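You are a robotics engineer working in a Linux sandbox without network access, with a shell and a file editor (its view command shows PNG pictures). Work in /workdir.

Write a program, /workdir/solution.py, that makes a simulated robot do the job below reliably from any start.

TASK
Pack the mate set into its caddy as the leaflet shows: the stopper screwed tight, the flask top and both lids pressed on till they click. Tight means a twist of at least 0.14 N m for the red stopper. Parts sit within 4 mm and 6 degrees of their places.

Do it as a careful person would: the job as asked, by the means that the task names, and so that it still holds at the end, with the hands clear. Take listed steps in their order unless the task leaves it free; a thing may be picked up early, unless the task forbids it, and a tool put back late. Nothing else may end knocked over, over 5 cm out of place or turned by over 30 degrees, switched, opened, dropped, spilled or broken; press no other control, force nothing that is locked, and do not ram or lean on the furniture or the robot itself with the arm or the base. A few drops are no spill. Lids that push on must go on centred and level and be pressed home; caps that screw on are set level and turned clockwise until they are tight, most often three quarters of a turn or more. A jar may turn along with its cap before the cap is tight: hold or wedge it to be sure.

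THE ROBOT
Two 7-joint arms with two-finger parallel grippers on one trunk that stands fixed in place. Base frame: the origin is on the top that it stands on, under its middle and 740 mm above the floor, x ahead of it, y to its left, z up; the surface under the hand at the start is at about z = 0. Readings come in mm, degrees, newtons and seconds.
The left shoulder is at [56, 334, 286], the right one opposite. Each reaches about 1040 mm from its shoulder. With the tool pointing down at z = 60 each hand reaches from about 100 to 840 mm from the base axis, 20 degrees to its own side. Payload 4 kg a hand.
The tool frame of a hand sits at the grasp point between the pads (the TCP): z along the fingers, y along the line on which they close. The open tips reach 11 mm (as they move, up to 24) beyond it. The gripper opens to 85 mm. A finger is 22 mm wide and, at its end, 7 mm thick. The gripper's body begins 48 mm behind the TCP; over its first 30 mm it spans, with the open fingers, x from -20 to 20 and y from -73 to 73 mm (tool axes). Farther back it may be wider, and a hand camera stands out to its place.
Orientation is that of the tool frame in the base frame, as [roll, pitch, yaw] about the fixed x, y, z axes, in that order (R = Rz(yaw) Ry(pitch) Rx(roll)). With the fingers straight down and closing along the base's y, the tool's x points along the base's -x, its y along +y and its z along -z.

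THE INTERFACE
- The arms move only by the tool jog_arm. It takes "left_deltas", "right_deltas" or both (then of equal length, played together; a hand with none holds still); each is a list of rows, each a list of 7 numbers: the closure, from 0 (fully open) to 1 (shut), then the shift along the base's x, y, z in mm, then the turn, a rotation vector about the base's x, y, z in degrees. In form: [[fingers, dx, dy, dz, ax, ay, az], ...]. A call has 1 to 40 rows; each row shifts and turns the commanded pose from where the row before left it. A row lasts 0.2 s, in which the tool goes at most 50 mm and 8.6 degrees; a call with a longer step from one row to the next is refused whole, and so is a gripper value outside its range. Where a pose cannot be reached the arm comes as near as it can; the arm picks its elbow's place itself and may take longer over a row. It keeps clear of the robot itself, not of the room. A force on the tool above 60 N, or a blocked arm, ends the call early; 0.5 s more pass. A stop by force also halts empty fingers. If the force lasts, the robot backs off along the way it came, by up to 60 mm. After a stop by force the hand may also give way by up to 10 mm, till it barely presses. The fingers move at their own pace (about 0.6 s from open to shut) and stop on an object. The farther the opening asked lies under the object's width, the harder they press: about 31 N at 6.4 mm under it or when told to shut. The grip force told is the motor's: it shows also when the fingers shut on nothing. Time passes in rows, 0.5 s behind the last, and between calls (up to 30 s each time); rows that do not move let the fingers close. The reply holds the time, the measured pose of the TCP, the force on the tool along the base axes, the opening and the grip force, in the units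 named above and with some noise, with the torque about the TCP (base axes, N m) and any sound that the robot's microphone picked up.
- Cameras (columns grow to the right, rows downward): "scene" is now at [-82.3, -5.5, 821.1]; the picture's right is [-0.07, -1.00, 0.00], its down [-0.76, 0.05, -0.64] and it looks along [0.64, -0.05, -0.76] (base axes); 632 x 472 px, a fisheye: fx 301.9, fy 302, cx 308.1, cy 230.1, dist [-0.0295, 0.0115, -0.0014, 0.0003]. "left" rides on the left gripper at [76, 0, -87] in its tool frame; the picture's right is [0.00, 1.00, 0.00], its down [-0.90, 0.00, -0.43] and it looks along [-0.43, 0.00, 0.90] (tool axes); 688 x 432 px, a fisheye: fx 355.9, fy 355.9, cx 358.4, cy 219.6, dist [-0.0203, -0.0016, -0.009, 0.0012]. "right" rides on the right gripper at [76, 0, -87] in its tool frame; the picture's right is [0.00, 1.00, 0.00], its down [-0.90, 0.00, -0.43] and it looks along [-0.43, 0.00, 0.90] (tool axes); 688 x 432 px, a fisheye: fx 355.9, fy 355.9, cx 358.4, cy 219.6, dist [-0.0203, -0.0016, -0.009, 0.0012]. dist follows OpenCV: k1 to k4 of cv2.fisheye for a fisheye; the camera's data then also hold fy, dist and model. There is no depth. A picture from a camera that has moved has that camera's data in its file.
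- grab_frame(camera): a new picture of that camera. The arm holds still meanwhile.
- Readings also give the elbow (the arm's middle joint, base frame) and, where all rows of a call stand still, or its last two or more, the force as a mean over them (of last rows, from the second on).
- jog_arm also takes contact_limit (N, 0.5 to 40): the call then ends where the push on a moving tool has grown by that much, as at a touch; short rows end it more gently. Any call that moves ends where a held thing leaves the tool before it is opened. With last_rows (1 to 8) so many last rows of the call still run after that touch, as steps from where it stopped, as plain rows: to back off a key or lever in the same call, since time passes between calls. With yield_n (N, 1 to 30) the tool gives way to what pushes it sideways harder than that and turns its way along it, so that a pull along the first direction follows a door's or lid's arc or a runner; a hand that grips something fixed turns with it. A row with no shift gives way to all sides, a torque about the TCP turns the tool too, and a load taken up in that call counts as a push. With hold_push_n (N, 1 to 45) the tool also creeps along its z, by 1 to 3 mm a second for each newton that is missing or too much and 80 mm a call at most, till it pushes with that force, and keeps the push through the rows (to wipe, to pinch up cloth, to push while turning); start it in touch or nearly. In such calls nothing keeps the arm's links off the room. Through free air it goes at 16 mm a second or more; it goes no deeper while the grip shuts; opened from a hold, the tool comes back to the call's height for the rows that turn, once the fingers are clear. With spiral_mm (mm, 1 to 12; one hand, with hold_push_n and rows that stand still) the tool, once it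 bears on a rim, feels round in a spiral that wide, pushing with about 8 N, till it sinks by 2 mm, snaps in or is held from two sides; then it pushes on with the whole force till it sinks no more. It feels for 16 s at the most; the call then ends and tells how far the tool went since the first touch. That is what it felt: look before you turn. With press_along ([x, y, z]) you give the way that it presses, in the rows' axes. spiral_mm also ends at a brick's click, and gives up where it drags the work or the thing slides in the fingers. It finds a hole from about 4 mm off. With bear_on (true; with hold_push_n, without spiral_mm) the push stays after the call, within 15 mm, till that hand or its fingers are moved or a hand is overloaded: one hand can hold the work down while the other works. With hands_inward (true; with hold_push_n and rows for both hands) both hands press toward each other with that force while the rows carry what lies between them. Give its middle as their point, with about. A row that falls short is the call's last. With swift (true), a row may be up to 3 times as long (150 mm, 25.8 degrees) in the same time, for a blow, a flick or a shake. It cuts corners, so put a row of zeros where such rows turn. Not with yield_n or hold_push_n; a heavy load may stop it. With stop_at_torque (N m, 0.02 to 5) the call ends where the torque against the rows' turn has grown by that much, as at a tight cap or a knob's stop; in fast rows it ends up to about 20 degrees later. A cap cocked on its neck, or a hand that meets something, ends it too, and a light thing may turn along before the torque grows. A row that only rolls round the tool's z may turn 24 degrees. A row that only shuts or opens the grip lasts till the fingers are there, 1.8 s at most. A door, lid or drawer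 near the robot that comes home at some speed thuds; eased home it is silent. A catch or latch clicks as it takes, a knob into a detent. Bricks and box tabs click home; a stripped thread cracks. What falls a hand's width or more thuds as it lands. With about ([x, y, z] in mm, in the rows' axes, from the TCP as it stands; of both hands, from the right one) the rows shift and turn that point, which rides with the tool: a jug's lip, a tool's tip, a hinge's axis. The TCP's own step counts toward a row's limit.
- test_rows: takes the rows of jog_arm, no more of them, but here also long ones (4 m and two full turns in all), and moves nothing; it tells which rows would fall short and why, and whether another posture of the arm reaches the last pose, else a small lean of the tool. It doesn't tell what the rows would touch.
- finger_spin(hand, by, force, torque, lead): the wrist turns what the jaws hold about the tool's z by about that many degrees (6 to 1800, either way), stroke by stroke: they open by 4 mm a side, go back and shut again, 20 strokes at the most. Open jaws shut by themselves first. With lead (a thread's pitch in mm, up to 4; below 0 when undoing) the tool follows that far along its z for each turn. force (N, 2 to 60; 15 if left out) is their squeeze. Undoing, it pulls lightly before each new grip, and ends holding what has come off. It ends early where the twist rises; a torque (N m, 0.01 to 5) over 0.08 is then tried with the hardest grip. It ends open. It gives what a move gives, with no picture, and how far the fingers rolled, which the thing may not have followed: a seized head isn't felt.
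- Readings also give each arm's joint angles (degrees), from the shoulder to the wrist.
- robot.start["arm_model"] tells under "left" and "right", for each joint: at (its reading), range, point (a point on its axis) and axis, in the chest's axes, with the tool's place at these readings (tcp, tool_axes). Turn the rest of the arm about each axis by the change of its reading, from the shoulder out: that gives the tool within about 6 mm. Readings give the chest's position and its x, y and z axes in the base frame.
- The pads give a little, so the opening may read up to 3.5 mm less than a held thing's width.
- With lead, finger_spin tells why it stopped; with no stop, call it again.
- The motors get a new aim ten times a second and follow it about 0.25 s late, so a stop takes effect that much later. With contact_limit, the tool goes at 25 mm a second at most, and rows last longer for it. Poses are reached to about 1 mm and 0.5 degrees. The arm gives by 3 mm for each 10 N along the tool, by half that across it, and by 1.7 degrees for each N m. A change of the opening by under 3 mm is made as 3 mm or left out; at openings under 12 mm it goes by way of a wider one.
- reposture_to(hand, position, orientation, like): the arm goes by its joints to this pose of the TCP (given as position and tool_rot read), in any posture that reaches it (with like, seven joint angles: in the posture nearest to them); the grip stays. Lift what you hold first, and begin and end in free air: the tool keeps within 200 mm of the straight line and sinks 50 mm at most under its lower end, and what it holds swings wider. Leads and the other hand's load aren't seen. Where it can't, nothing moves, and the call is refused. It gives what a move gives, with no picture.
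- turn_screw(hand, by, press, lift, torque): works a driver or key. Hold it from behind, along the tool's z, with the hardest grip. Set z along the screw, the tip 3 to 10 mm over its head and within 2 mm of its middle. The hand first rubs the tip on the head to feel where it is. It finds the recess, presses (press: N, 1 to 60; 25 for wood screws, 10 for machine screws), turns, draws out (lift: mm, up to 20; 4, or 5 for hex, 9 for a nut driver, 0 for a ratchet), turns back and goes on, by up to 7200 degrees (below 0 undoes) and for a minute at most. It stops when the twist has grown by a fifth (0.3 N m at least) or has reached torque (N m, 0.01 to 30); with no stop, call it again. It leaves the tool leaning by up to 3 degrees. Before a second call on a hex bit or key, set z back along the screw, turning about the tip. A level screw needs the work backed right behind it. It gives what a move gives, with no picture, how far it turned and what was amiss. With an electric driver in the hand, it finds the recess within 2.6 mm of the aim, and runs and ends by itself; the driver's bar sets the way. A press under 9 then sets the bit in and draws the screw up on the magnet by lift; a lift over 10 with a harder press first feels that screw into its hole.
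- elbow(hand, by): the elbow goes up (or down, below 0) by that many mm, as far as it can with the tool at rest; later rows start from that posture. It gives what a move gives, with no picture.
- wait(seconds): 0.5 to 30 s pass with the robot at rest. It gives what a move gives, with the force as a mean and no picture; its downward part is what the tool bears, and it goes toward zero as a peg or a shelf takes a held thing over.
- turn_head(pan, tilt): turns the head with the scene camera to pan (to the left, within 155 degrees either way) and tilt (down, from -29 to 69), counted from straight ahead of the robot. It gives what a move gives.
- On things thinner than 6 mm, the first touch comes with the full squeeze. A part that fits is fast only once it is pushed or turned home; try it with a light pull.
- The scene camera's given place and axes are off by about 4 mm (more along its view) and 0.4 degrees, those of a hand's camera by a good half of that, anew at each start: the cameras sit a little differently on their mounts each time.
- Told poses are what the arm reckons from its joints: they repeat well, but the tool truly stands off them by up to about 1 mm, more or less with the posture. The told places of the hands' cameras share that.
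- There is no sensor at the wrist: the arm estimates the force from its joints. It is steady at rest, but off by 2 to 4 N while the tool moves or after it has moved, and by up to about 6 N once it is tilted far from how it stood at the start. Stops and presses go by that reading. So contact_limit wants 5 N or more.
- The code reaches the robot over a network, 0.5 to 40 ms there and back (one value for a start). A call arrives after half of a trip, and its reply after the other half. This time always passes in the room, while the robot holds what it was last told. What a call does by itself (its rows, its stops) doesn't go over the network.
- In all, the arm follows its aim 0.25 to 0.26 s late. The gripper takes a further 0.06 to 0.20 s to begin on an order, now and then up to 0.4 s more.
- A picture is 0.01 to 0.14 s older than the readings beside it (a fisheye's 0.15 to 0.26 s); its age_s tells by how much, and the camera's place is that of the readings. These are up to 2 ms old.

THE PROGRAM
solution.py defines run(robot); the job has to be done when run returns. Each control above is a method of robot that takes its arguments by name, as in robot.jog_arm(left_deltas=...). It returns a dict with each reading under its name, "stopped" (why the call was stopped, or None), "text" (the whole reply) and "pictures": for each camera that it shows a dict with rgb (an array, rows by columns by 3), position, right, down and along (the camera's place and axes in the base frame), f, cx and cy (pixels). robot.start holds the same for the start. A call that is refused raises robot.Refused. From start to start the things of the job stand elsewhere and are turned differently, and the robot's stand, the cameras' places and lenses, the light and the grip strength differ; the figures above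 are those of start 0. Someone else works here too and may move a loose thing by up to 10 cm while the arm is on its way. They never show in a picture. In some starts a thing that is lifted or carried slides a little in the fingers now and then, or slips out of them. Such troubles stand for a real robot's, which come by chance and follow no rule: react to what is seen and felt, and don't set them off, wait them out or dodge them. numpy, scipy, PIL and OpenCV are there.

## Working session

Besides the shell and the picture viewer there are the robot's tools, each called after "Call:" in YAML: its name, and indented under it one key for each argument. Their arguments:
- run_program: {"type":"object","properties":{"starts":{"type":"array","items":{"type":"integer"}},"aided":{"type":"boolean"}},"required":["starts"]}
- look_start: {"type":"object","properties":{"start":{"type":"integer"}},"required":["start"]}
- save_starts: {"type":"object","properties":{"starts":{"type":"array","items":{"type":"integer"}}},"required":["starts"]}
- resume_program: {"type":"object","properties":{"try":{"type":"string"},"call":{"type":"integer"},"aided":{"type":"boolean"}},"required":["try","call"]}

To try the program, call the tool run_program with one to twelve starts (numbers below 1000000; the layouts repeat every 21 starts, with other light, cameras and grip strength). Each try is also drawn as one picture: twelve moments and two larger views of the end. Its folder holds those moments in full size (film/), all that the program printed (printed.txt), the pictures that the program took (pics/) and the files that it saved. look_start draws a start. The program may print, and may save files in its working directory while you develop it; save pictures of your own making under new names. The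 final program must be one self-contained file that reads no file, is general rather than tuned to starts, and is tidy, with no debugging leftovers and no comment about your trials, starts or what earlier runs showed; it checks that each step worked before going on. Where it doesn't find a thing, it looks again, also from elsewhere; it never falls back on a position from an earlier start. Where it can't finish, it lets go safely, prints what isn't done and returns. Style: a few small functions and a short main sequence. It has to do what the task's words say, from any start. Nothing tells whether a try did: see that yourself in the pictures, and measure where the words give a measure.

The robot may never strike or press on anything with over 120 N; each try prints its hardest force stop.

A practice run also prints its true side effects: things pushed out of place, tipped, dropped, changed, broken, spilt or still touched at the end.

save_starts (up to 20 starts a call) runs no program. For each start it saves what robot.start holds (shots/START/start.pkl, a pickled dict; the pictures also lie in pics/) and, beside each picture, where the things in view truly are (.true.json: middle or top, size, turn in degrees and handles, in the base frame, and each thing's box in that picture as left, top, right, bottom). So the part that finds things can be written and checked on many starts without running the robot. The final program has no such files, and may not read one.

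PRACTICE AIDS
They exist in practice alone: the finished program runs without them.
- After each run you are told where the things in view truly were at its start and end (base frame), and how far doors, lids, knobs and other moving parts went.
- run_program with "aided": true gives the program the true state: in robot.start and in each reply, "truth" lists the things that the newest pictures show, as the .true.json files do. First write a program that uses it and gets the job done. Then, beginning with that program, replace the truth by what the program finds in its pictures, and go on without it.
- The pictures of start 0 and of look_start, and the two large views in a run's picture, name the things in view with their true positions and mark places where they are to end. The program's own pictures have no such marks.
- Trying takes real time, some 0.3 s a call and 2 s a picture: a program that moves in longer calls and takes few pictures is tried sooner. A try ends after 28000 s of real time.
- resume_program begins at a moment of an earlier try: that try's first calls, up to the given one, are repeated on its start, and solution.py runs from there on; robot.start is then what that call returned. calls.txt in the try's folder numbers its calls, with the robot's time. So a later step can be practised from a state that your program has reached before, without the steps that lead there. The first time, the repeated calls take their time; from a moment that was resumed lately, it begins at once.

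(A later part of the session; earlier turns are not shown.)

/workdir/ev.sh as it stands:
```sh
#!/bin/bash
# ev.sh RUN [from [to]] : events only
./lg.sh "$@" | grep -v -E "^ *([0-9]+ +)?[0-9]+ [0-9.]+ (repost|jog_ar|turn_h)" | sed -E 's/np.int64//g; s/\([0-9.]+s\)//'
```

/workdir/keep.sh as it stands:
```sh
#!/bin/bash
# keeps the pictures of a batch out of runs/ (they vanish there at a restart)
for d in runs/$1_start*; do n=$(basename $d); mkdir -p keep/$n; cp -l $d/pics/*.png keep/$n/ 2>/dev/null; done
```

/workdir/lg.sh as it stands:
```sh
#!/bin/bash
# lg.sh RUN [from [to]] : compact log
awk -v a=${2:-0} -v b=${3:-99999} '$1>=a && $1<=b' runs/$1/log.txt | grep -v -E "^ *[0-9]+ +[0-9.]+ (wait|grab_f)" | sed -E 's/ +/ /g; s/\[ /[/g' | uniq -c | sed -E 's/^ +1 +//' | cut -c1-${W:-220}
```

Call:
run_program:
  starts: [5,6,7,8,10,11,12,14,16,17,18,19]
  aided: true

```text
start 5: the program ran to its end; ended at 987 s after 496 calls; force stops 0; side effects: none; picture: runs/025_start5/film.png
truly, at the start (base frame, mm): mate caddy middle [433.0, -37.0, 23.0], turned -148.0 degrees; blue flask middle [758.0, -276.0, 91.0], turned -112.0 degrees; green yerba tin middle [261.0, 170.0, 58.0], turned 49.0 degrees; white sugar tin middle [-25.0, 141.0, 22.0], turned -135.0 degrees; small gourd middle [555.0, -303.0, 47.0], turned 23.0 degrees; metal straw middle [190.0, 87.0, 92.0], turned 138.0 degrees; straw brush middle [149.0, 127.0, 83.0], turned 138.0 degrees; red stopper middle [696.0, -236.0, 23.0], turned 22.0 degrees; flask top middle [714.0, -145.0, 33.0], turned -119.0 degrees; green tin lid middle [385.0, 179.0, 18.0], turned 120.0 degrees; white tin lid middle [228.0, 26.0, 20.0], turned 108.0 degrees; mate set leaflet middle [268.0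, -256.0, 133.0], turned 136.0 degrees; flask board middle [670.0, -270.0, 4.0], turned 153.0 degrees; tin board middle [225.0, 170.0, 19.0], turned 138.0 degrees
truly, at the end (base frame, mm): mate caddy middle [433.0, -37.0, 23.0], turned -148.0 degrees; blue flask middle [530.0, 13.0, 95.0], turned -57.0 degrees; green yerba tin middle [470.0, -29.0, 62.0], turned -45.0 degrees; white sugar tin middle [416.0, -66.0, 55.0], turned -152.0 degrees; small gourd middle [350.0, -98.0, 51.0], turned 56.0 degrees; metal straw middle [414.0, -5.0, 96.0], turned 106.0 degrees; straw brush middle [361.0, -34.0, 87.0], turned 120.0 degrees; flask top middle [530.0, 13.0, 179.0], turned -126.0 degrees; green tin lid middle [470.0, -29.0, 116.0], turned 123.0 degrees; white tin lid middle [416.0, -66.0, 101.0], turned 118.0 degrees
Setback: the brush doesn't seem to sit right
The mate set is packed.
clock 987 real 1670 cpu 156 calls 496 pics 91 MB 216

start 6: the program ran to its end; ended at 1122 s after 592 calls; force stops 0; side effects: none; picture: runs/025_start6/film.png
truly, at the start (base frame, mm): mate caddy middle [615.0, -215.0, 23.0], turned -110.0 degrees; blue flask middle [685.0, -704.0, 29.0], turned 17.0 degrees; green yerba tin middle [456.0, -48.0, 50.0], turned 48.0 degrees; white sugar tin middle [523.0, 194.0, 51.0], turned 44.0 degrees; small gourd middle [390.0, -494.0, 43.0], turned -37.0 degrees; metal straw middle [464.0, 90.0, 92.0], turned 88.0 degrees; straw brush middle [469.0, 147.0, 83.0], turned 88.0 degrees; red stopper middle [490.0, -451.0, 23.0], turned 146.0 degrees; flask top middle [664.0, -434.0, 32.0], turned -92.0 degrees; green tin lid middle [646.0, 226.0, 20.0], turned -2.0 degrees; white tin lid middle [599.0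, 96.0, 22.0], turned 43.0 degrees; mate set leaflet middle [257.0, -215.0, 133.0], turned 93.0 degrees; tin board middle [550.0, 117.0, 19.0], turned 88.0 degrees; flask board middle [530.0, -490.0, 4.0], turned 90.0 degrees
truly, at the end (base frame, mm): mate caddy middle [615.0, -215.0, 23.0], turned -110.0 degrees; blue flask middle [659.0, -117.0, 95.0], turned -38.0 degrees; green yerba tin middle [640.0, -185.0, 62.0], turned -10.0 degrees; white sugar tin middle [620.0, -249.0, 55.0], turned -1.0 degrees; small gourd middle [586.0, -313.0, 51.0], turned 4.0 degrees; metal straw middle [580.0, -199.0, 96.0], turned 56.0 degrees; straw brush middle [558.0, -253.0, 87.0], turned 45.0 degrees; flask top middle [659.0, -117.0, 179.0], turned -62.0 degrees; green tin lid middle [640.0, -185.0, 116.0], turned -86.0 degrees; white tin lid middle [620.0, -249.0, 101.0], turned 16.0 degrees; sky-blue t-shirt middle [384.0, -773.0, 32.0], its own corners (two of the hem, then the upper outer ends) [[380.0, -694.0, 1.0], [388.0, -766.0, 1.0], [286.0, -822.0, 1.0], [461.0, -718.0, 1.0]], the middle of its top edge [362.0, -857.0, 5.0], 20% lying open
Setback: the straw isn't where it was
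Setback: the straw isn't where it was
The mate set is packed.
clock 1122 real 1756 cpu 162 calls 592 pics 114 MB 257

start 7: the program ran to its end; ended at 854 s after 456 calls; force stops 0; side effects: none; picture: runs/025_start7/film.png
truly, at the start (base frame, mm): mate caddy middle [509.0, -72.0, 23.0], turned -115.0 degrees; blue flask middle [655.0, -376.0, 91.0], turned 69.0 degrees; green yerba tin middle [415.0, 104.0, 50.0], turned -47.0 degrees; white sugar tin middle [215.0, 185.0, 51.0], turned -62.0 degrees; small gourd middle [530.0, -333.0, 43.0], turned 172.0 degrees; metal straw middle [176.0, 94.0, 92.0], turned 128.0 degrees; straw brush middle [143.0, 141.0, 83.0], turned 127.0 degrees; red stopper middle [591.0, -253.0, 23.0], turned 91.0 degrees; flask top middle [755.0, -277.0, 35.0], turned 30.0 degrees; green tin lid middle [105.0, 196.0, 22.0], turned -64.0 degrees; white tin lid middle [320.0, 205.0, 22.0], turned -4.0 degrees; mate set leaflet middle [226.0, -210.0, 133.0], turned 140.0 degrees; tin board middle [225.0, 170.0, 19.0], turned 128.0 degrees; flask board middle [650.0, -255.0, 4.0], turned 135.0 degrees
truly, at the end (base frame, mm): mate caddy middle [510.0, -72.0, 23.0], turned -115.0 degrees; blue flask middle [563.0, 23.0, 95.0], turned 105.0 degrees; green yerba tin middle [536.0, -44.0, 62.0], turned 65.0 degrees; white sugar tin middle [511.0, -106.0, 55.0], turned -121.0 degrees; small gourd middle [472.0, -168.0, 51.0], turned -148.0 degrees; metal straw middle [476.0, -54.0, 96.0], turned 89.0 degrees; straw brush middle [449.0, -106.0, 87.0], turned 42.0 degrees; red stopper middle [563.0, 23.0, 179.0], turned -68.0 degrees; flask top middle [563.0, 23.0, 179.0], turned 70.0 degrees; green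 tin lid middle [536.0, -44.0, 116.0], turned -127.0 degrees; white tin lid middle [511.0, -106.0, 101.0], turned -37.0 degrees
The mate set is packed.
clock 854 real 1469 cpu 118 calls 456 pics 88 MB 222

start 8: the program ran to its end; ended at 900 s after 469 calls; force stops 0; side effects: none; picture: runs/025_start8/film.png
truly, at the start (base frame, mm): mate caddy middle [552.0, 258.0, 23.0], turned 178.0 degrees; blue flask middle [455.0, -23.0, 91.0], turned -108.0 degrees; green yerba tin middle [455.0, 531.0, 58.0], turned -108.0 degrees; white sugar tin middle [491.0, 775.0, 22.0], turned 3.0 degrees; small gourd middle [456.0, 73.0, 47.0], turned 3.0 degrees; metal straw middle [429.0, 582.0, 92.0], turned 90.0 degrees; straw brush middle [431.0, 639.0, 83.0], turned 90.0 degrees; red stopper middle [555.0, 86.0, 23.0], turned 0.0 degrees; flask top middle [541.0, -90.0, 35.0], turned -23.0 degrees; green tin lid middle [661.0, 723.0, 14.0], turned -168.0 degrees; white tin lid middle [602.0, 530.0, 22.0], turned -117.0 degrees; sky-blue t-shirt middle [384.0, -273.0, 32.0], its own corners (two of the hem, then the upper outer ends) [[380.0, -194.0, 1.0], [388.0, -266.0, 1.0], [286.0, -322.0, 1.0], [461.0, -218.0, 1.0]], the middle of its top edge [362.0, -357.0, 5.0], 20% lying open; mate set leaflet middle [246.0, 383.0, 133.0], turned 87.0 degrees; tin board middle [514.0, 612.0, 19.0], turned 90.0 degrees; flask board middle [547.0, 9.0, 4.0], turned 87.0 degrees
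truly, at the end (base frame, mm): mate caddy middle [552.0, 258.0, 23.0], turned 178.0 degrees; blue flask middle [661.0, 246.0, 95.0], turned -81.0 degrees; green yerba tin middle [589.0, 245.0, 62.0], turned 164.0 degrees; white sugar tin middle [523.0, 244.0, 55.0], turned 167.0 degrees; small gourd middle [450.0, 256.0, 51.0], turned 42.0 degrees; metal straw middle [556.0, 296.0, 96.0], turned 52.0 degrees; straw brush middle [496.0, 299.0, 87.0], turned 58.0 degrees; flask top middle [661.0, 246.0, 179.0], turned 18.0 degrees; green tin lid middle [589.0, 245.0, 116.0], turned 143.0 degrees; white tin lid middle [523.0, 244.0, 101.0], turned -149.0 degrees; mate set leaflet middle [246.0, 383.0, 133.0], turned 87.0 degrees
Setback: the gourd slipped out of the fingers
The mate set is packed.
clock 900 real 1510 cpu 132 calls 469 pics 91 MB 207

start 10: the program ran to its end; ended at 362 s after 127 calls; force stops 0; side effects: none; picture: runs/025_start10/film.png
truly, at the start (base frame, mm): mate caddy middle [606.0, 193.0, 23.0], turned -91.0 degrees; blue flask middle [922.0, -41.0, 29.0], turned -179.0 degrees; green yerba tin middle [417.0, 259.0, 50.0], turned -171.0 degrees; white sugar tin middle [145.0, 93.0, 51.0], turned 34.0 degrees; small gourd middle [749.0, 98.0, 47.0], turned -176.0 degrees; metal straw middle [265.0, 116.0, 92.0], turned -179.0 degrees; straw brush middle [207.0, 118.0, 83.0], turned -179.0 degrees; red stopper middle [869.0, 152.0, 23.0], turned 99.0 degrees; flask top middle [775.0, 319.0, 31.0], turned -92.0 degrees; green tin lid middle [139.0, 252.0, 22.0], turned 107.0 degrees; white tin lid middle [405.0, 82.0, 14.0], turned 44.0 degrees; mate set leaflet middle [458.0, -104.0, 133.0], turned 169.0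 degrees; tin board middle [234.0, 201.0, 19.0], turned -179.0 degrees
truly, at the end (base frame, mm): mate caddy middle [606.0, 193.0, 23.0], turned -91.0 degrees; blue flask middle [945.0, -41.0, 29.0], turned 2.0 degrees; green yerba tin middle [417.0, 259.0, 50.0], turned -171.0 degrees; white sugar tin middle [145.0, 93.0, 51.0], turned 34.0 degrees; small gourd middle [749.0, 98.0, 47.0], turned -176.0 degrees; metal straw middle [265.0, 116.0, 92.0], turned -179.0 degrees; straw brush middle [207.0, 118.0, 83.0], turned -179.0 degrees; red stopper middle [869.0, 152.0, 23.0], turned 99.0 degrees; flask top middle [775.0, 319.0, 31.0], turned -92.0 degrees; green tin lid middle [139.0, 252.0, 22.0], turned 107.0 degrees; white tin lid middle [405.0, 82.0, 14.0], turned 44.0 degrees
Setback: no grasp brings the flask to its place
Setback: no grasp brings the flask to its place
Setback: the flask slipped out of the fingers
Setback: no grasp brings the flask to its place
Setback: no grasp brings the flask to its place
Not done: flask, stopper, flask top, white tin, green tin, green lid, white lid, gourd, straw, brush
clock 362 real 647 cpu 154 calls 127 pics 28 MB 208

start 11: the program ran to its end; ended at 1060 s after 519 calls; force stops 0; side effects: none; picture: runs/025_start11/film.png
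truly, at the start (base frame, mm): mate caddy middle [548.0, 147.0, 23.0], turned -72.0 degrees; blue flask middle [204.0, -40.0, 91.0], turned 46.0 degrees; green yerba tin middle [677.0, 315.0, 58.0], turned -113.0 degrees; white sugar tin middle [799.0, 521.0, 22.0], turned 132.0 degrees; small gourd middle [317.0, 23.0, 47.0], turned -72.0 degrees; metal straw middle [654.0, 378.0, 92.0], turned 45.0 degrees; straw brush middle [696.0, 417.0, 83.0], turned 45.0 degrees; red stopper middle [425.0, -22.0, 17.0], turned -16.0 degrees; flask top middle [472.0, -117.0, 31.0], turned 102.0 degrees; green tin lid middle [793.0, 394.0, 22.0], turned -42.0 degrees; white tin lid middle [786.0, 246.0, 22.0], turned -150.0 degrees; mate set leaflet middle [336.0, 327.0, 133.0], turned 44.0 degrees; flask board middle [311.0, -85.0, 4.0], turned 45.0 degrees; tin board middle [735.0, 339.0, 19.0], turned 45.0 degrees
truly, at the end (base frame, mm): mate caddy middle [545.0, 144.0, 23.0], turned -74.0 degrees; blue flask middle [522.0, 251.0, 95.0], turned 101.0 degrees; green yerba tin middle [547.0, 182.0, 62.0], turned -115.0 degrees; white sugar tin middle [569.0, 119.0, 55.0], turned 174.0 degrees; small gourd middle [580.0, 47.0, 51.0], turned -59.0 degrees; metal straw middle [508.0, 134.0, 96.0], turned 13.0 degrees; straw brush middle [524.0, 75.0, 87.0], turned -15.0 degrees; flask top middle [522.0, 251.0, 179.0], turned 130.0 degrees; green tin lid middle [547.0, 182.0, 116.0], turned 0.0 degrees; white tin lid middle [569.0, 119.0, 101.0], turned -163.0 degrees; mate set leaflet middle [336.0, 327.0, 133.0], turned 44.0 degrees
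The mate set is packed.
clock 1060 real 1723 cpu 159 calls 519 pics 94 MB 219

start 12: the program ran to its end; ended at 921 s after 468 calls; force stops 0; side effects: none; picture: runs/025_start12/film.png
truly, at the start (base frame, mm): mate caddy middle [503.0, 98.0, 23.0], turned -71.0 degrees; blue flask middle [624.0, -242.0, 91.0], turned -50.0 degrees; green yerba tin middle [275.0, 197.0, 58.0], turned -50.0 degrees; white sugar tin middle [296.0, 339.0, 51.0], turned -60.0 degrees; small gourd middle [531.0, -212.0, 47.0], turned 130.0 degrees; metal straw middle [187.0, 159.0, 92.0], turned 135.0 degrees; straw brush middle [149.0, 201.0, 83.0], turned 135.0 degrees; red stopper middle [631.0, -21.0, 18.0], turned -148.0 degrees; flask top middle [727.0, -87.0, 35.0], turned 84.0 degrees; green tin lid middle [369.0, 260.0, 20.0], turned -75.0 degrees; white tin lid middle [211.0, 82.0, 19.0], turned 61.0 degrees; mate set leaflet middle [262.0, -194.0, 133.0], turned 131.0 degrees; tin board middle [226.0, 240.0, 19.0], turned 135.0 degrees; flask board middle [671.0, -185.0, 4.0], turned 138.0 degrees
truly, at the end (base frame, mm): mate caddy middle [503.0, 98.0, 23.0], turned -71.0 degrees; blue flask middle [476.0, 203.0, 95.0], turned -17.0 degrees; green yerba tin middle [503.0, 137.0, 62.0], turned -94.0 degrees; white sugar tin middle [528.0, 74.0, 55.0], turned -18.0 degrees; small gourd middle [541.0, 3.0, 51.0], turned 146.0 degrees; metal straw middle [467.0, 87.0, 96.0], turned 107.0 degrees; straw brush middle [486.0, 31.0, 87.0], turned 104.0 degrees; flask top middle [476.0, 203.0, 179.0], turned 111.0 degrees; green tin lid middle [503.0, 137.0, 116.0], turned 117.0 degrees; white tin lid middle [528.0, 74.0, 101.0], turned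 105.0 degrees
The mate set is packed.
clock 921 real 1529 cpu 133 calls 468 pics 88 MB 221

start 14: the program ran to its end; ended at 848 s after 460 calls; force stops 0; side effects: none; picture: runs/025_start14/film.png
truly, at the start (base frame, mm): mate caddy middle [534.0, 291.0, 23.0], turned 180.0 degrees; blue flask middle [399.0, -94.0, 91.0], turned 0.0 degrees; green yerba tin middle [436.0, 432.0, 50.0], turned -56.0 degrees; white sugar tin middle [428.0, 698.0, 51.0], turned -176.0 degrees; small gourd middle [447.0, 90.0, 47.0], turned 29.0 degrees; metal straw middle [445.0, 580.0, 92.0], turned 90.0 degrees; straw brush middle [448.0, 637.0, 83.0], turned 90.0 degrees; red stopper middle [601.0, -50.0, 23.0], turned -153.0 degrees; flask top middle [497.0, -65.0, 35.0], turned 27.0 degrees; green tin lid middle [626.0, 718.0, 20.0], turned 148.0 degrees; white tin lid middle [583.0, 515.0, 22.0], turned 33.0 degrees; flask board middle [495.0, 8.0, 4.0], turned 95.0 degrees; tin board middle [530.0, 610.0, 19.0], turned 90.0 degrees; mate set leaflet middle [253.0, 354.0, 133.0], turned 90.0 degrees; sky-blue t-shirt middle [384.0, -273.0, 32.0], its own corners (two of the hem, then the upper outer ends) [[380.0, -194.0, 1.0], [388.0, -266.0, 1.0], [286.0, -322.0, 1.0], [461.0, -218.0, 1.0]], the middle of its top edge [362.0, -357.0, 5.0], 20% lying open
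truly, at the end (base frame, mm): mate caddy middle [534.0, 291.0, 23.0], turned 180.0 degrees; blue flask middle [642.0, 281.0, 95.0], turned 54.0 degrees; green yerba tin middle [571.0, 278.0, 62.0], turned -50.0 degrees; white sugar tin middle [504.0, 275.0, 55.0], turned 100.0 degrees; small gourd middle [432.0, 285.0, 51.0], turned 78.0 degrees; metal straw middle [537.0, 329.0, 96.0], turned 49.0 degrees; straw brush middle [479.0, 329.0, 87.0], turned 46.0 degrees; flask top middle [642.0, 281.0, 179.0], turned 61.0 degrees; green tin lid middle [571.0, 278.0, 116.0], turned 86.0 degrees; white tin lid middle [504.0, 275.0, 102.0], turned 1.0 degrees; mate set leaflet middle [253.0, 354.0, 133.0], turned 90.0 degrees
Setback: the white tin slipped out of the fingers
The mate set is packed.
clock 848 real 1463 cpu 116 calls 460 pics 91 MB 210

start 16: the program ran to its end; ended at 884 s after 456 calls; force stops 0; side effects: none; picture: runs/025_start16/film.png
truly, at the start (base frame, mm): mate caddy middle [496.0, 80.0, 23.0], turned -41.0 degrees; blue flask middle [194.0, -95.0, 91.0], turned 151.0 degrees; green yerba tin middle [643.0, 241.0, 50.0], turned -81.0 degrees; white sugar tin middle [722.0, 504.0, 43.0], turned 78.0 degrees; small gourd middle [359.0, -50.0, 47.0], turned 6.0 degrees; metal straw middle [675.0, 384.0, 92.0], turned 41.0 degrees; straw brush middle [720.0, 419.0, 83.0], turned 40.0 degrees; red stopper middle [418.0, -127.0, 23.0], turned -171.0 degrees; flask top middle [238.0, 18.0, 33.0], turned 49.0 degrees; green tin lid middle [817.0, 313.0, 22.0], turned 19.0 degrees; white tin lid middle [737.0, 205.0, 22.0], turned 106.0 degrees; flask board middle [318.0, -107.0, 4.0], turned 63.0 degrees; mate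 set leaflet middle [402.0, 402.0, 133.0], turned 47.0 degrees
truly, at the end (base frame, mm): mate caddy middle [496.0, 80.0, 23.0], turned -41.0 degrees; blue flask middle [420.0, 157.0, 95.0], turned -163.0 degrees; green yerba tin middle [477.0, 113.0, 62.0], turned -63.0 degrees; white sugar tin middle [530.0, 72.0, 55.0], turned 35.0 degrees; small gourd middle [577.0, 16.0, 51.0], turned -4.0 degrees; metal straw middle [470.0, 53.0, 96.0], turned 0.0 degrees; straw brush middle [513.0, 13.0, 87.0], turned 23.0 degrees; flask top middle [420.0, 157.0, 179.0], turned 124.0 degrees; green tin lid middle [477.0, 113.0, 116.0], turned -141.0 degrees; white tin lid middle [530.0, 72.0, 101.0], turned 86.0 degrees; mate set leaflet middle [402.0, 402.0, 133.0], turned 47.0 degrees
The mate set is packed.
clock 884 real 1532 cpu 123 calls 456 pics 87 MB 216

start 17: the program ran to its end; ended at 999 s after 528 calls; force stops 0; side effects: none; picture: runs/025_start17/film.png
truly, at the start (base frame, mm): mate caddy middle [495.0, 185.0, 23.0], turned -106.0 degrees; blue flask middle [920.0, 143.0, 91.0], turned -80.0 degrees; green yerba tin middle [315.0, 160.0, 58.0], turned -159.0 degrees; white sugar tin middle [341.0, 47.0, 43.0], turned -57.0 degrees; small gourd middle [758.0, 198.0, 47.0], turned 6.0 degrees; metal straw middle [258.0, 108.0, 92.0], turned 174.0 degrees; straw brush middle [201.0, 117.0, 83.0], turned 173.0 degrees; red stopper middle [778.0, 284.0, 23.0], turned 140.0 degrees; flask top middle [948.0, 52.0, 31.0], turned 106.0 degrees; green tin lid middle [137.0, 140.0, 22.0], turned -27.0 degrees; white tin lid middle [296.0, 270.0, 22.0], turned 174.0 degrees; mate set leaflet middle [540.0, -99.0, 133.0], turned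 -180.0 degrees; tin board middle [237.0, 196.0, 19.0], turned 174.0 degrees
truly, at the end (base frame, mm): mate caddy middle [495.0, 185.0, 23.0], turned -106.0 degrees; blue flask middle [534.0, 287.0, 95.0], turned 76.0 degrees; green yerba tin middle [517.0, 216.0, 62.0], turned 69.0 degrees; white sugar tin middle [503.0, 152.0, 55.0], turned -30.0 degrees; small gourd middle [473.0, 85.0, 51.0], turned -22.0 degrees; metal straw middle [460.0, 197.0, 96.0], turned -152.0 degrees; straw brush middle [443.0, 140.0, 87.0], turned -161.0 degrees; flask top middle [534.0, 287.0, 179.0], turned -178.0 degrees; green tin lid middle [517.0, 216.0, 116.0], turned -2.0 degrees; white tin lid middle [503.0, 152.0, 101.0], turned 162.0 degrees
Setback: the flask isn't where it was
Setback: the flask isn't where it was
The mate set is packed.
clock 999 real 1665 cpu 146 calls 528 pics 101 MB 216

start 18: the program ran to its end; ended at 999 s after 525 calls; force stops 0; side effects: none; picture: runs/025_start18/film.png
truly, at the start (base frame, mm): mate caddy middle [572.0, 124.0, 23.0], turned 49.0 degrees; blue flask middle [316.0, 32.0, 91.0], turned -110.0 degrees; green yerba tin middle [614.0, 335.0, 58.0], turned -46.0 degrees; white sugar tin middle [792.0, 392.0, 51.0], turned 102.0 degrees; small gourd middle [428.0, -61.0, 47.0], turned 116.0 degrees; metal straw middle [654.0, 378.0, 92.0], turned 45.0 degrees; straw brush middle [696.0, 417.0, 83.0], turned 45.0 degrees; red stopper middle [410.0, -203.0, 18.0], turned -141.0 degrees; flask top middle [333.0, -102.0, 35.0], turned -57.0 degrees; green tin lid middle [883.0, 352.0, 20.0], turned 22.0 degrees; white tin lid middle [779.0, 257.0, 22.0], turned 48.0 degrees; mate set leaflet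 middle [405.0, 385.0, 133.0], turned 52.0 degrees; tin board middle [735.0, 339.0, 19.0], turned 45.0 degrees; flask board middle [317.0, -72.0, 4.0], turned 39.0 degrees
truly, at the end (base frame, mm): mate caddy middle [572.0, 124.0, 23.0], turned 49.0 degrees; blue flask middle [495.0, 47.0, 95.0], turned -132.0 degrees; green yerba tin middle [539.0, 104.0, 62.0], turned 111.0 degrees; white sugar tin middle [580.0, 157.0, 55.0], turned 140.0 degrees; small gourd middle [635.0, 204.0, 51.0], turned 108.0 degrees; metal straw middle [598.0, 97.0, 96.0], turned 22.0 degrees; straw brush middle [641.0, 142.0, 87.0], turned 22.0 degrees; flask top middle [495.0, 47.0, 179.0], turned -28.0 degrees; green tin lid middle [539.0, 104.0, 116.0], turned -175.0 degrees; white tin lid middle [580.0, 157.0, 101.0], turned 42.0 degrees; mate set leaflet middle [405.0, 385.0, 133.0], turned 52.0 degrees
Setback: the flask top isn't where it was
Setback: the green lid slipped out of the fingers
The mate set is packed.
clock 1000 real 1617 cpu 140 calls 525 pics 100 MB 225

start 19: the program ran to its end; ended at 371 s after 158 calls; force stops 0; side effects: none; picture: runs/025_start19/film.png
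truly, at the start (base frame, mm): mate caddy middle [533.0, 193.0, 23.0], turned 72.0 degrees; blue flask middle [868.0, -53.0, 29.0], turned 1.0 degrees; green yerba tin middle [379.0, 279.0, 50.0], turned -71.0 degrees; white sugar tin middle [158.0, 144.0, 51.0], turned -111.0 degrees; small gourd middle [718.0, 75.0, 43.0], turned 74.0 degrees; metal straw middle [266.0, 80.0, 92.0], turned -176.0 degrees; straw brush middle [209.0, 79.0, 83.0], turned -176.0 degrees; red stopper middle [917.0, 340.0, 18.0], turned 170.0 degrees; flask top middle [766.0, 286.0, 35.0], turned -134.0 degrees; green tin lid middle [166.0, 287.0, 20.0], turned -46.0 degrees; white tin lid middle [254.0, 232.0, 22.0], turned 26.0 degrees; mate set leaflet middle [477.0, -106.0, 133.0], turned 176.0 degrees; tin board middle [231.0, 163.0, 19.0], turned -176.0 degrees
truly, at the end (base frame, mm): mate caddy middle [533.0, 193.0, 23.0], turned 72.0 degrees; blue flask middle [492.0, 93.0, 95.0], turned -48.0 degrees; green yerba tin middle [379.0, 279.0, 50.0], turned -71.0 degrees; white sugar tin middle [158.0, 144.0, 51.0], turned -111.0 degrees; small gourd middle [718.0, 75.0, 43.0], turned 74.0 degrees; metal straw middle [266.0, 80.0, 92.0], turned -176.0 degrees; straw brush middle [209.0, 79.0, 83.0], turned -176.0 degrees; red stopper middle [917.0, 340.0, 18.0], turned 170.0 degrees; flask top middle [766.0, 286.0, 35.0], turned -134.0 degrees; green tin lid middle [166.0, 287.0, 20.0], turned -46.0 degrees; white tin lid middle [254.0, 232.0, 22.0], turned 26.0 degrees
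Setback: no grasp brings the stopper to its place
Setback: no grasp brings the stopper to its place
Setback: no grasp brings the stopper to its place
Setback: no grasp brings the stopper to its place
Setback: no grasp brings the stopper to its place
Not done: stopper, flask top, white tin, green tin, green lid, white lid, gourd, straw, brush
clock 371 real 640 cpu 93 calls 158 pics 32 MB 212
```

```bash
cd /workdir; ./keep.sh 025
for s in 5 6 7 8 11 12 14 16 17 18; do echo -n "$s: "; grep -E "HEARD|REFUSED|spiral|TEXT" runs/025_start$s/log.txt | awk '{print $1, $3, $4, $NF}' | sed -E 's/jog_ar //; s/pack>//' | tr '\n' ';' | cut -c1-420; echo; done; ./ev.sh 025_start10 60 | cut -c1-190
```

```text
5: 152 TEXT clock: 352.6;199 press snap;341 press snap;382 press snap;

6: 192 TEXT clock: 457.3;240 press snap;388 press snap;431 press snap;

7: 161 TEXT clock: 376.6;207 press snap;316 press snap;358 press snap;

8: 144 TEXT clock: 331.0;145 TEXT clock: 355.5;192 press snap;305 press snap;346 press snap;

11: 171 TEXT clock: 412.4;172 TEXT clock: 434.4;223 press snap;290 TEXT clock: 688.7;378 press snap;418 press snap;

12: 166 TEXT clock: 413.9;213 press snap;325 press snap;364 press snap;

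14: 148 TEXT clock: 336.5;149 TEXT clock: 360.5;196 press snap;326 press snap;363 press>feel snap;

16: 161 TEXT clock: 368.2;162 TEXT clock: 394.7;208 press snap;316 press snap;356 press snap;

17: 185 TEXT clock: 412.7;238 press snap;384 press snap;426 press snap;489 TEXT clock: 939.7;

18: 178 TEXT clock: 426.4;247 press snap;383 press snap;424 press snap;

72 157.9 search caddy v3 [0.54, 0.4, 0.35, 0.34] [607. 195.1 23. ] T0 err[1. 2.1 0. ] t0 
72 157.9 fit caddy v3 share 0.99 [606.2 192.6 22.7] T0 err[0.2 -0.4 -0.3] t0 mount [3.4 0.3 -0.5] [-0.2, 0.07, -0.18] 
72 157.9 fit caddy v3 share 0.45 [606. 192.4 23. ] T0 err[0. -0.6 0. ] t0 mount [3.1 0.3 -1. ] [-0.24, 0.14, -0.21] 
72 157.9 fit caddy v3 share 0.39 [606.9 263.2 22.7] T0 err[0.9 70.2 -0.3] t0 mount [3. 0.4 -1.3] [-0.19, 0.16, -0.06] 
72 157.9 fit caddy v3 share 0.99 [606.2 192.6 22.7] T0 err[0.2 -0.4 -0.3] t0 mount [3.5 0.3 -0.5] [-0.2, 0.05, -0.15] 
72 157.9 fit caddy v3 share 0.99 [606.2 192.6 22.6] T0 err[0.2 -0.4 -0.4] t0 mount [3.5 0.3 -0.4] [-0.19, 0.03, -0.12] 
      2  72 157.9 fit caddy v3 share 0.99 [606.2 192.6 22.6] T0 err[0.2 -0.4 -0.4] t0 mount [3.5 0.3 -0.4] [-0.19, 0.03, -0.11] 
72 157.9 fit caddy v3 share 0.99 [606.2 192.6 22.6] T0 err[0.2 -0.4 -0.4] t0 mount [3.5 0.3 -0.4] [-0.19, 0.04, -0.12] 
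72 157.9 fit caddy v3 share 0.99 [606.2 192.6 22.6] T0 err[0.2 -0.4 -0.4] t0 mount [3.5 0.3 -0.4] [-0.19, 0.03, -0.12] 
72 157.9 fit caddy v3 share 0.99 [606.2 192.6 22.6] T0 err[0.2 -0.4 -0.4] t0 mount [3.5 0.3 -0.4] [-0.19, 0.04, -0.12] 
72 157.9 identify caddy [606.2 192.6 22.7] T0 err[0.2 -0.4 -0.3] t0 share 0.99 like 0.50 mount [3.5 0.3 -0.5] [-0.2, 0.05, -0.15] 
72 157.9 plan_move flask right ((88), (180)) h124 cost 8.3 SPARE [150. -164. 0.] 
80 187.0 search flask v2 [0.64, 0.55, 0.42, 0.34] [922.3 -41.2 29.6] T91 err[0.3 -0.2 0.6] t90 
80 187.0 fit flask v2 share 0.89 [921.8 -41.2 28.4] T90 err[-0.2 -0.2 -0.6] t90 
80 187.0 fit flask v2 share 0.66 [921.2 -22.3 28.7] T89 err[-0.8 18.7 -0.3] t90 
80 187.0 fit flask v2 share 0.26 [910. -42.4 35.7] T99 err[-12. -1.4 6.7] t90 
80 187.0 fit flask v2 share 0.89 [921.8 -41.2 28.4] T90 err[-0.2 -0.2 -0.6] t90 
80 187.0 fit flask v2 share 0.45 [921.7 -38.4 28.4] T87 err[-0.3 2.6 -0.6] t90 
80 187.0 fit flask v2 share 0.44 [921.7 -37.7 28.4] T89 err[-0.3 3.3 -0.6] t90 
80 187.0 fit flask v2 share 0.89 [921.8 -41.2 28.4] T90 err[-0.2 -0.2 -0.6] t90 
80 187.0 fit flask v2 share 0.88 [921.8 -41.2 28.4] T90 err[-0.2 -0.2 -0.6] t90 
80 187.0 fit flask v2 share 0.49 [917.8 -41.1 26.9] T91 err[-4.2 -0.1 -2.1] t90 
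80 187.0 fit flask v2 share 0.89 [921.8 -41.2 28.4] T90 err[-0.2 -0.2 -0.6] t90 
80 187.0 fit flask v2 share 0.90 [921.8 -41.2 28.4] T90 err[-0.2 -0.2 -0.6] t90 
80 187.0 fit flask v2 share 0.89 [921.8 -41.2 28.4] T90 err[-0.2 -0.2 -0.6] t90 
80 187.0 identify flask [921.8 -41.2 28.4] T90 err[-0.2 -0.2 -0.6] t90 share 0.89 like 0.66 
80 187.0 plan_move flask NONE 
80 187.0 SETBACK no grasp brings the flask to its place
80 187.0 plan_move flask NONE 
87 218.2 search flask v2 [0.64, 0.55, 0.33, 0.32] [922.3 -41.4 28.7] T90 err[0.3 -0.4 -0.3] t90 
87 218.2 fit flask v2 share 0.89 [921.8 -41.1 28.3] T90 err[-0.2 -0.1 -0.7] t90 
87 218.2 fit flask v2 share 0.65 [921.6 -16.4 27.8] T90 err[-0.4 24.6 -1.2] t90 
87 218.2 fit flask v2 share 0.32 [921. 27.3 27.7] T90 err[-1. 68.3 -1.3] t90 
87 218.2 fit flask v2 share 0.89 [921.8 -41.1 28.3] T90 err[-0.2 -0.1 -0.7] t90 
87 218.2 fit flask v2 share 0.50 [922. -40.1 27.9] T89 err[-0. 0.9 -1.1] t90 
87 218.2 fit flask v2 share 0.51 [922. -40.1 27.9] T89 err[-0. 0.9 -1.1] t90 
87 218.2 fit flask v2 share 0.89 [921.8 -41.1 28.3] T90 err[-0.2 -0.1 -0.7] t90 
87 218.2 fit flask v2 share 0.88 [921.8 -41.1 28.3] T90 err[-0.2 -0.1 -0.7] t90 
87 218.2 fit flask v2 share 0.44 [917.4 -41.5 22.8] T89 err[-4.6 -0.5 -6.2] t90 
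      3  87 218.2 fit flask v2 share 0.89 [921.8 -41.1 28.3] T90 err[-0.2 -0.1 -0.7] t90 
87 218.2 identify flask [921.8 -41.1 28.3] T90 err[-0.2 -0.1 -0.7] t90 share 0.89 like 0.65 
87 218.2 plan_move flask NONE 
87 218.2 SETBACK no grasp brings the flask to its place
87 218.2 plan_move flask NONE 
94 251.2 search flask v2 [0.65, 0.57, 0.35, 0.32] [922.3 -41.4 28.7] T90 err[0.3 -0.4 -0.3] t90 
94 251.2 fit flask v2 share 0.89 [921.6 -41.2 28.4] T90 err[-0.4 -0.2 -0.6] t90 
94 251.2 fit flask v2 share 0.66 [921.7 -16.5 27.7] T91 err[-0.3 24.5 -1.3] t90 
94 251.2 fit flask v2 share 0.42 [920.5 8.4 28.6] T89 err[-1.5 49.4 -0.4] t90 
94 251.2 fit flask v2 share 0.89 [921.6 -41.2 28.4] T90 err[-0.4 -0.2 -0.6] t90 
94 251.2 fit flask v2 share 0.50 [921.7 -40. 28.2] T89 err[-0.3 1. -0.8] t90 
94 251.2 fit flask v2 share 0.50 [921.7 -40.1 28.2] T89 err[-0.3 0.9 -0.8] t90 
94 251.2 fit flask v2 share 0.89 [921.6 -41.2 28.4] T90 err[-0.4 -0.2 -0.6] t90 
94 251.2 fit flask v2 share 0.90 [921.6 -41.2 28.4] T90 err[-0.4 -0.2 -0.6] t90 
94 251.2 fit flask v2 share 0.47 [917.5 -41.6 22.8] T89 err[-4.5 -0.6 -6.2] t90 
      3  94 251.2 fit flask v2 share 0.90 [921.6 -41.2 28.4] T90 err[-0.4 -0.2 -0.6] t90 
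94 251.2 identify flask [921.6 -41.2 28.4] T90 err[-0.4 -0.2 -0.6] t90 share 0.89 like 0.65 
94 251.2 plan_move flask right ((88), (180)) h85 cost 5.1 SPARE [520. 236. 29.] 
98 271.4 fit flask v3 share 0.88 [921.6 -41.3 28.5] T90 err[-0.4 -0.3 -0.5] t90 
102 278.5 SETBACK the flask slipped out of the fingers
111 291.0 search flask v2 [0.69, 0.59, 0.5, 0.41] [944.4 -41.4 31.4] T92 err[-0.6 -0.4 2.4] t90 
111 291.0 plan_move flask NONE 
118 311.1 search flask v2 [0.7, 0.59, 0.38, 0.37] [945.5 -41.8 28.7] T90 err[0.5 -0.8 -0.3] t90 
118 311.1 fit flask v2 share 0.92 [945.1 -41.7 28.6] T90 err[0.1 -0.7 -0.4] t90 
118 311.1 fit flask v2 share 0.72 [944.7 -17.6 27.9] T90 err[-0.3 23.4 -1.1] t90 
118 311.1 fit flask v2 share 0.40 [943.3 -18.7 31.2] T85 err[-1.7 22.3 2.2] t90 
118 311.1 fit flask v2 share 0.92 [945.1 -41.7 28.6] T90 err[0.1 -0.7 -0.4] t90 
118 311.1 fit flask v2 share 0.47 [943.1 -38.9 33.3] T80 err[-1.9 2.1 4.3] t90 
118 311.1 fit flask v2 share 0.47 [943.1 -39. 33.3] T80 err[-1.9 2. 4.3] t90 
      2  118 311.1 fit flask v2 share 0.92 [945.1 -41.7 28.6] T90 err[0.1 -0.7 -0.4] t90 
      2  118 311.1 fit flask v2 share 0.91 [945.1 -41.7 28.6] T90 err[0.1 -0.7 -0.4] t90 
      2  118 311.1 fit flask v2 share 0.92 [945.1 -41.7 28.6] T90 err[0.1 -0.7 -0.4] t90 
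118 311.1 identify flask [945.1 -41.7 28.6] T90 err[0.1 -0.7 -0.4] t90 share 0.92 like 0.70 
118 311.1 plan_move flask NONE 
118 311.1 SETBACK no grasp brings the flask to its place
118 311.1 plan_move flask NONE 
125 342.4 search flask v2 [0.71, 0.59, 0.38, 0.37] [945.5 -41.8 28.7] T90 err[0.5 -0.8 -0.3] t90 
125 342.4 fit flask v2 share 0.93 [945.2 -41.4 28.4] T90 err[0.2 -0.4 -0.6] t90 
125 342.4 fit flask v2 share 0.55 [943.7 -21.6 30.6] T91 err[-1.3 19.4 1.6] t90 
125 342.4 fit flask v2 share 0.42 [944.2 -9.5 28.5] T89 err[-0.8 31.5 -0.5] t90 
125 342.4 fit flask v2 share 0.93 [945.2 -41.4 28.4] T90 err[0.2 -0.4 -0.6] t90 
125 342.4 fit flask v2 share 0.47 [943. -38.8 33. ] T80 err[-2. 2.2 4. ] t90 
125 342.4 fit flask v2 share 0.48 [943. -38.8 33. ] T80 err[-2. 2.2 4. ] t90 
125 342.4 fit flask v2 share 0.93 [945.2 -41.4 28.4] T90 err[0.2 -0.4 -0.6] t90 
125 342.4 fit flask v2 share 0.94 [945.2 -41.4 28.4] T90 err[0.2 -0.4 -0.6] t90 
      2  125 342.4 fit flask v2 share 0.93 [945.2 -41.4 28.4] T90 err[0.2 -0.4 -0.6] t90 
125 342.4 fit flask v2 share 0.94 [945.2 -41.4 28.4] T90 err[0.2 -0.4 -0.6] t90 
125 342.4 fit flask v2 share 0.93 [945.2 -41.4 28.4] T90 err[0.2 -0.4 -0.6] t90 
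125 342.4 identify flask [945.2 -41.4 28.4] T90 err[0.2 -0.4 -0.6] t90 share 0.93 like 0.70 
125 342.4 plan_move flask NONE 
125 342.4 SETBACK no grasp brings the flask to its place
```

```bash
cd /workdir; ./lg.sh 025_start14 | grep -A22 "plan_move white lid" | tail -1 >/dev/null; n=$(grep -n "sits white lid" runs/025_start14/log.txt | tail -1 | cut -d: -f1); sed -n "$((n-8)),$((n+14))p" runs/025_start14/log.txt | sed -E 's/ +/ /g' | cut -c1-170; ./ev.sh 025_start19 125 | cut -c1-170
```

```text
 354 687.5 jog_ar put>insert>line_up>slide l p[504.1 276.5 144.8] F[-1.6 -0.4 1.6] w15.7
 355 689.5 jog_ar put>insert>lower>feel l p[504.9 276.2 131.3] F[-2.1 0.2 3.4] w15.7 STOP stopped in row 6 (left hand): the force on the tool changed by as much as was as
 356 691.0 jog_ar put>insert>let_go>fingers l p[503.9 276.2 131.1] F[-1.4 -0.2 1.4] w28.0
 357 692.9 jog_ar put>insert>let_go>slide l p[505. 278.5 206.1] F[-0.1 -0.1 1.6] w28.0
 358 693.9 wait move>put>insert>look 
 359 693.9 grab_f move>put>insert>look left
 359 693.9 fit caddy v1 share 0.93 [534.2 289.9 23.1] T0 err[ 0.2 -1.1 0.1] t0 (0.1s)
 359 693.9 fit white lid v1 share 0.83 [503.6 274.2 101.4] T0 err[-0.4 -0.8 -0.6] t0 (0.1s)
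 359 693.9 sits white lid True like 0.56 off [ 0.5 0.3 -2.7] (0.3s)
 360 695.8 jog_ar pack>press>fingers l p[505. 278.3 205.8] F[ 0. -0.9 2.1] w0.0
 361 697.2 repost press>go>travel>hop l p[504. 273.8 199.9] F[ 1. -1.2 1.1] w0.0 q[ 7 25 0 95 0 60 -67]
 362 698.5 jog_ar pack>press>slide l p[503. 274.6 148.3] F[-0.6 -1.7 0.5] w0.0
 363 700.1 jog_ar pack>press>feel l p[503.8 274.1 140.2] F[ 0.1 -1.3 1.5] w0.0 STOP stopped in row 5 (left hand): the force on the tool changed by as much as was asked; t
 364 701.7 jog_ar pack>press>slide l p[503.6 274.4 215.2] F[-0.3 -0.4 0. ] w0.0
 364 701.7 plan_move gourd left (np.int64(0), np.int64(0)) h83 cost 2.5 (0.4s)
 365 703.8 jog_ar move>inspect>look_round>fingers l p[503.5 274.3 214.7] F[-0.4 -0.4 0.1] w85.1
 366 705.9 repost look_at>go>travel>hop l p[446.1 81.1 153.3] F[ 1.2 -0.5 1.2] w85.1 q[ 34 31 0 96 3 56 -66]
 367 706.9 wait inspect>look_round>look_at>look 
 368 706.9 grab_f inspect>look_round>look_at>look left
 369 710.2 repost look_at>go>travel>hop l p[444.6 83.4 153.7] F[-2.1 -0.2 -0.7] w85.1 q[ 33 30 -1 98 4 53 -17]
 370 713.4 repost look_at>go>travel>hop l p[443. 84.8 154. ] F[-0.1 -2.4 0.2] w85.1 q[ 32 28 -2 100 4 51 34]
 371 716.6 repost look_at>go>travel>hop l p[440.6 86.2 153.8] F[-1.3 -2.5 0.3] w85.1 q[ 32 27 -2 101 4 49 84]
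 372 717.6 wait inspect>look_round>look_at>look 
132 294.7 search stopper v2 [0.64, 0.43, 0.34, 0.3] [918.4 340.8 16.3] T91 err[1.4 0.8 -1.7] t93 
132 294.7 fit stopper v2 share 0.74 [918.7 340.6 16.4] T93 err[1.7 0.6 -1.6] t93 
132 294.7 fit stopper v2 share 0.34 [920. 346. 15.8] T67 err[3. 6. -2.2] t93 
132 294.7 fit stopper v2 share 0.11 [918.8 372.2 16.9] T97 err[1.8 32.2 -1.1] t93 
132 294.7 fit stopper v2 share 0.76 [918.7 340.6 16.4] T93 err[1.7 0.6 -1.6] t93 
132 294.7 fit stopper v2 share 0.23 [918.9 343.1 17.3] T100 err[1.9 3.1 -0.7] t93 
132 294.7 fit stopper v2 share 0.23 [918.8 343.1 17.3] T100 err[1.8 3.1 -0.7] t93 
132 294.7 fit stopper v2 share 0.74 [918.7 340.6 16.4] T93 err[1.7 0.6 -1.6] t93 
132 294.7 fit stopper v2 share 0.75 [918.7 340.6 16.3] T93 err[1.7 0.6 -1.7] t93 
132 294.7 fit stopper v2 share 0.74 [918.7 340.6 16.4] T93 err[1.7 0.6 -1.6] t93 
132 294.7 fit stopper v2 share 0.73 [918.7 340.6 16.4] T93 err[1.7 0.6 -1.6] t93 
      2  132 294.7 fit stopper v2 share 0.75 [918.7 340.6 16.4] T93 err[1.7 0.6 -1.6] t93 
132 294.7 identify stopper [918.7 340.6 16.4] T93 err[1.7 0.6 -1.6] t93 share 0.76 like 0.65 
132 294.7 plan_move stopper NONE 
132 294.7 SETBACK no grasp brings the stopper to its place
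132 294.7 plan_move stopper NONE 
140 315.0 search stopper v2 [0.64, 0.42, 0.34] [917.6 340.7 17.4] T92 err[0.6 0.7 -0.6] t93 
140 315.0 fit stopper v2 share 0.71 [918.3 340.6 17. ] T93 err[1.3 0.6 -1. ] t93 
140 315.0 fit stopper v2 share 0.36 [919.9 346.4 15.9] T63 err[2.9 6.4 -2.1] t93 
140 315.0 fit stopper v2 share 0.26 [918.9 372.6 16. ] T96 err[1.9 32.6 -2. ] t93 
140 315.0 fit stopper v2 share 0.73 [918.3 340.6 17. ] T93 err[1.3 0.6 -1. ] t93 
140 315.0 fit stopper v2 share 0.21 [918.5 343.1 17.9] T100 err[1.5 3.1 -0.1] t93 
140 315.0 fit stopper v2 share 0.21 [918.7 343.2 17.5] T100 err[1.7 3.2 -0.5] t93 
      2  140 315.0 fit stopper v2 share 0.72 [918.3 340.6 17. ] T93 err[1.3 0.6 -1. ] t93 
140 315.0 fit stopper v2 share 0.73 [918.3 340.6 16.9] T93 err[1.3 0.6 -1.1] t93 
140 315.0 fit stopper v2 share 0.72 [918.3 340.6 16.9] T93 err[1.3 0.6 -1.1] t93 
      2  140 315.0 fit stopper v2 share 0.72 [918.3 340.6 17. ] T93 err[1.3 0.6 -1. ] t93 
140 315.0 identify stopper [918.3 340.6 17. ] T93 err[1.3 0.6 -1. ] t93 share 0.72 like 0.66 
140 315.0 plan_move stopper NONE 
140 315.0 SETBACK no grasp brings the stopper to its place
140 315.0 plan_move stopper NONE 
148 337.2 search stopper v2 [0.63, 0.44, 0.39, 0.37] [918.9 340.2 18. ] T90 err[1.9 0.2 0. ] t93 
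148 337.2 fit stopper v2 share 0.73 [918.4 340.7 16.7] T93 err[1.4 0.7 -1.3] t93 
148 337.2 fit stopper v2 share 0.43 [919.3 355.4 15.6] T92 err[2.3 15.4 -2.4] t93 
148 337.2 fit stopper v2 share 0.22 [920.4 343.6 15.1] T72 err[3.4 3.6 -2.9] t93 
148 337.2 fit stopper v2 share 0.75 [918.4 340.7 16.5] T93 err[1.4 0.7 -1.5] t93 
148 337.2 fit stopper v2 share 0.22 [918.9 343.2 17.1] T100 err[1.9 3.2 -0.9] t93 
148 337.2 fit stopper v2 share 0.22 [918.7 343.2 17.2] T100 err[1.7 3.2 -0.8] t93 
148 337.2 fit stopper v2 share 0.73 [918.4 340.7 16.7] T93 err[1.4 0.7 -1.3] t93 
148 337.2 fit stopper v2 share 0.73 [918.4 340.7 16.6] T93 err[1.4 0.7 -1.4] t93 
      2  148 337.2 fit stopper v2 share 0.73 [918.4 340.7 16.5] T93 err[1.4 0.7 -1.5] t93 
148 337.2 fit stopper v2 share 0.73 [918.4 340.7 16.6] T93 err[1.4 0.7 -1.4] t93 
148 337.2 fit stopper v2 share 0.72 [918.4 340.7 16.5] T93 err[1.4 0.7 -1.5] t93 
148 337.2 identify stopper [918.4 340.7 16.5] T93 err[1.4 0.7 -1.5] t93 share 0.74 like 0.63 
148 337.2 plan_move stopper NONE 
148 337.2 SETBACK no grasp brings the stopper to its place
148 337.2 plan_move stopper NONE 
156 358.9 search stopper v2 [0.63, 0.44, 0.39, 0.31] [918.9 340.2 18. ] T90 err[1.9 0.2 0. ] t93 
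156 358.9 fit stopper v2 share 0.74 [918.4 340.7 16.5] T93 err[1.4 0.7 -1.5] t93 
156 358.9 fit stopper v2 share 0.44 [919.1 355.4 15.4] T92 err[2.1 15.4 -2.6] t93 
156 358.9 fit stopper v2 share 0.24 [920.9 342.4 17.7] T71 err[3.9 2.4 -0.3] t93 
156 358.9 fit stopper v2 share 0.73 [918.4 340.7 16.5] T93 err[1.4 0.7 -1.5] t93 
156 358.9 fit stopper v2 share 0.20 [919.2 343.2 16.6] T98 err[2.2 3.2 -1.4] t93 
156 358.9 fit stopper v2 share 0.22 [918.6 343. 17.7] T100 err[1.6 3. -0.3] t93 
156 358.9 fit stopper v2 share 0.71 [918.4 340.7 16.4] T93 err[1.4 0.7 -1.6] t93 
156 358.9 fit stopper v2 share 0.72 [918.4 340.7 16.4] T93 err[1.4 0.7 -1.6] t93 
156 358.9 fit stopper v2 share 0.73 [918.4 340.7 16.4] T93 err[1.4 0.7 -1.6] t93 
156 358.9 fit stopper v2 share 0.72 [918.4 340.7 16.4] T93 err[1.4 0.7 -1.6] t93 
156 358.9 fit stopper v2 share 0.73 [918.4 340.8 16.3] T93 err[1.4 0.8 -1.7] t93 
156 358.9 fit stopper v2 share 0.72 [918.4 340.7 16.4] T93 err[1.4 0.7 -1.6] t93 
156 358.9 identify stopper [918.4 340.7 16.5] T93 err[1.4 0.7 -1.5] t93 share 0.73 like 0.63 
156 358.9 plan_move stopper NONE 
156 358.9 SETBACK no grasp brings the stopper to its place
```

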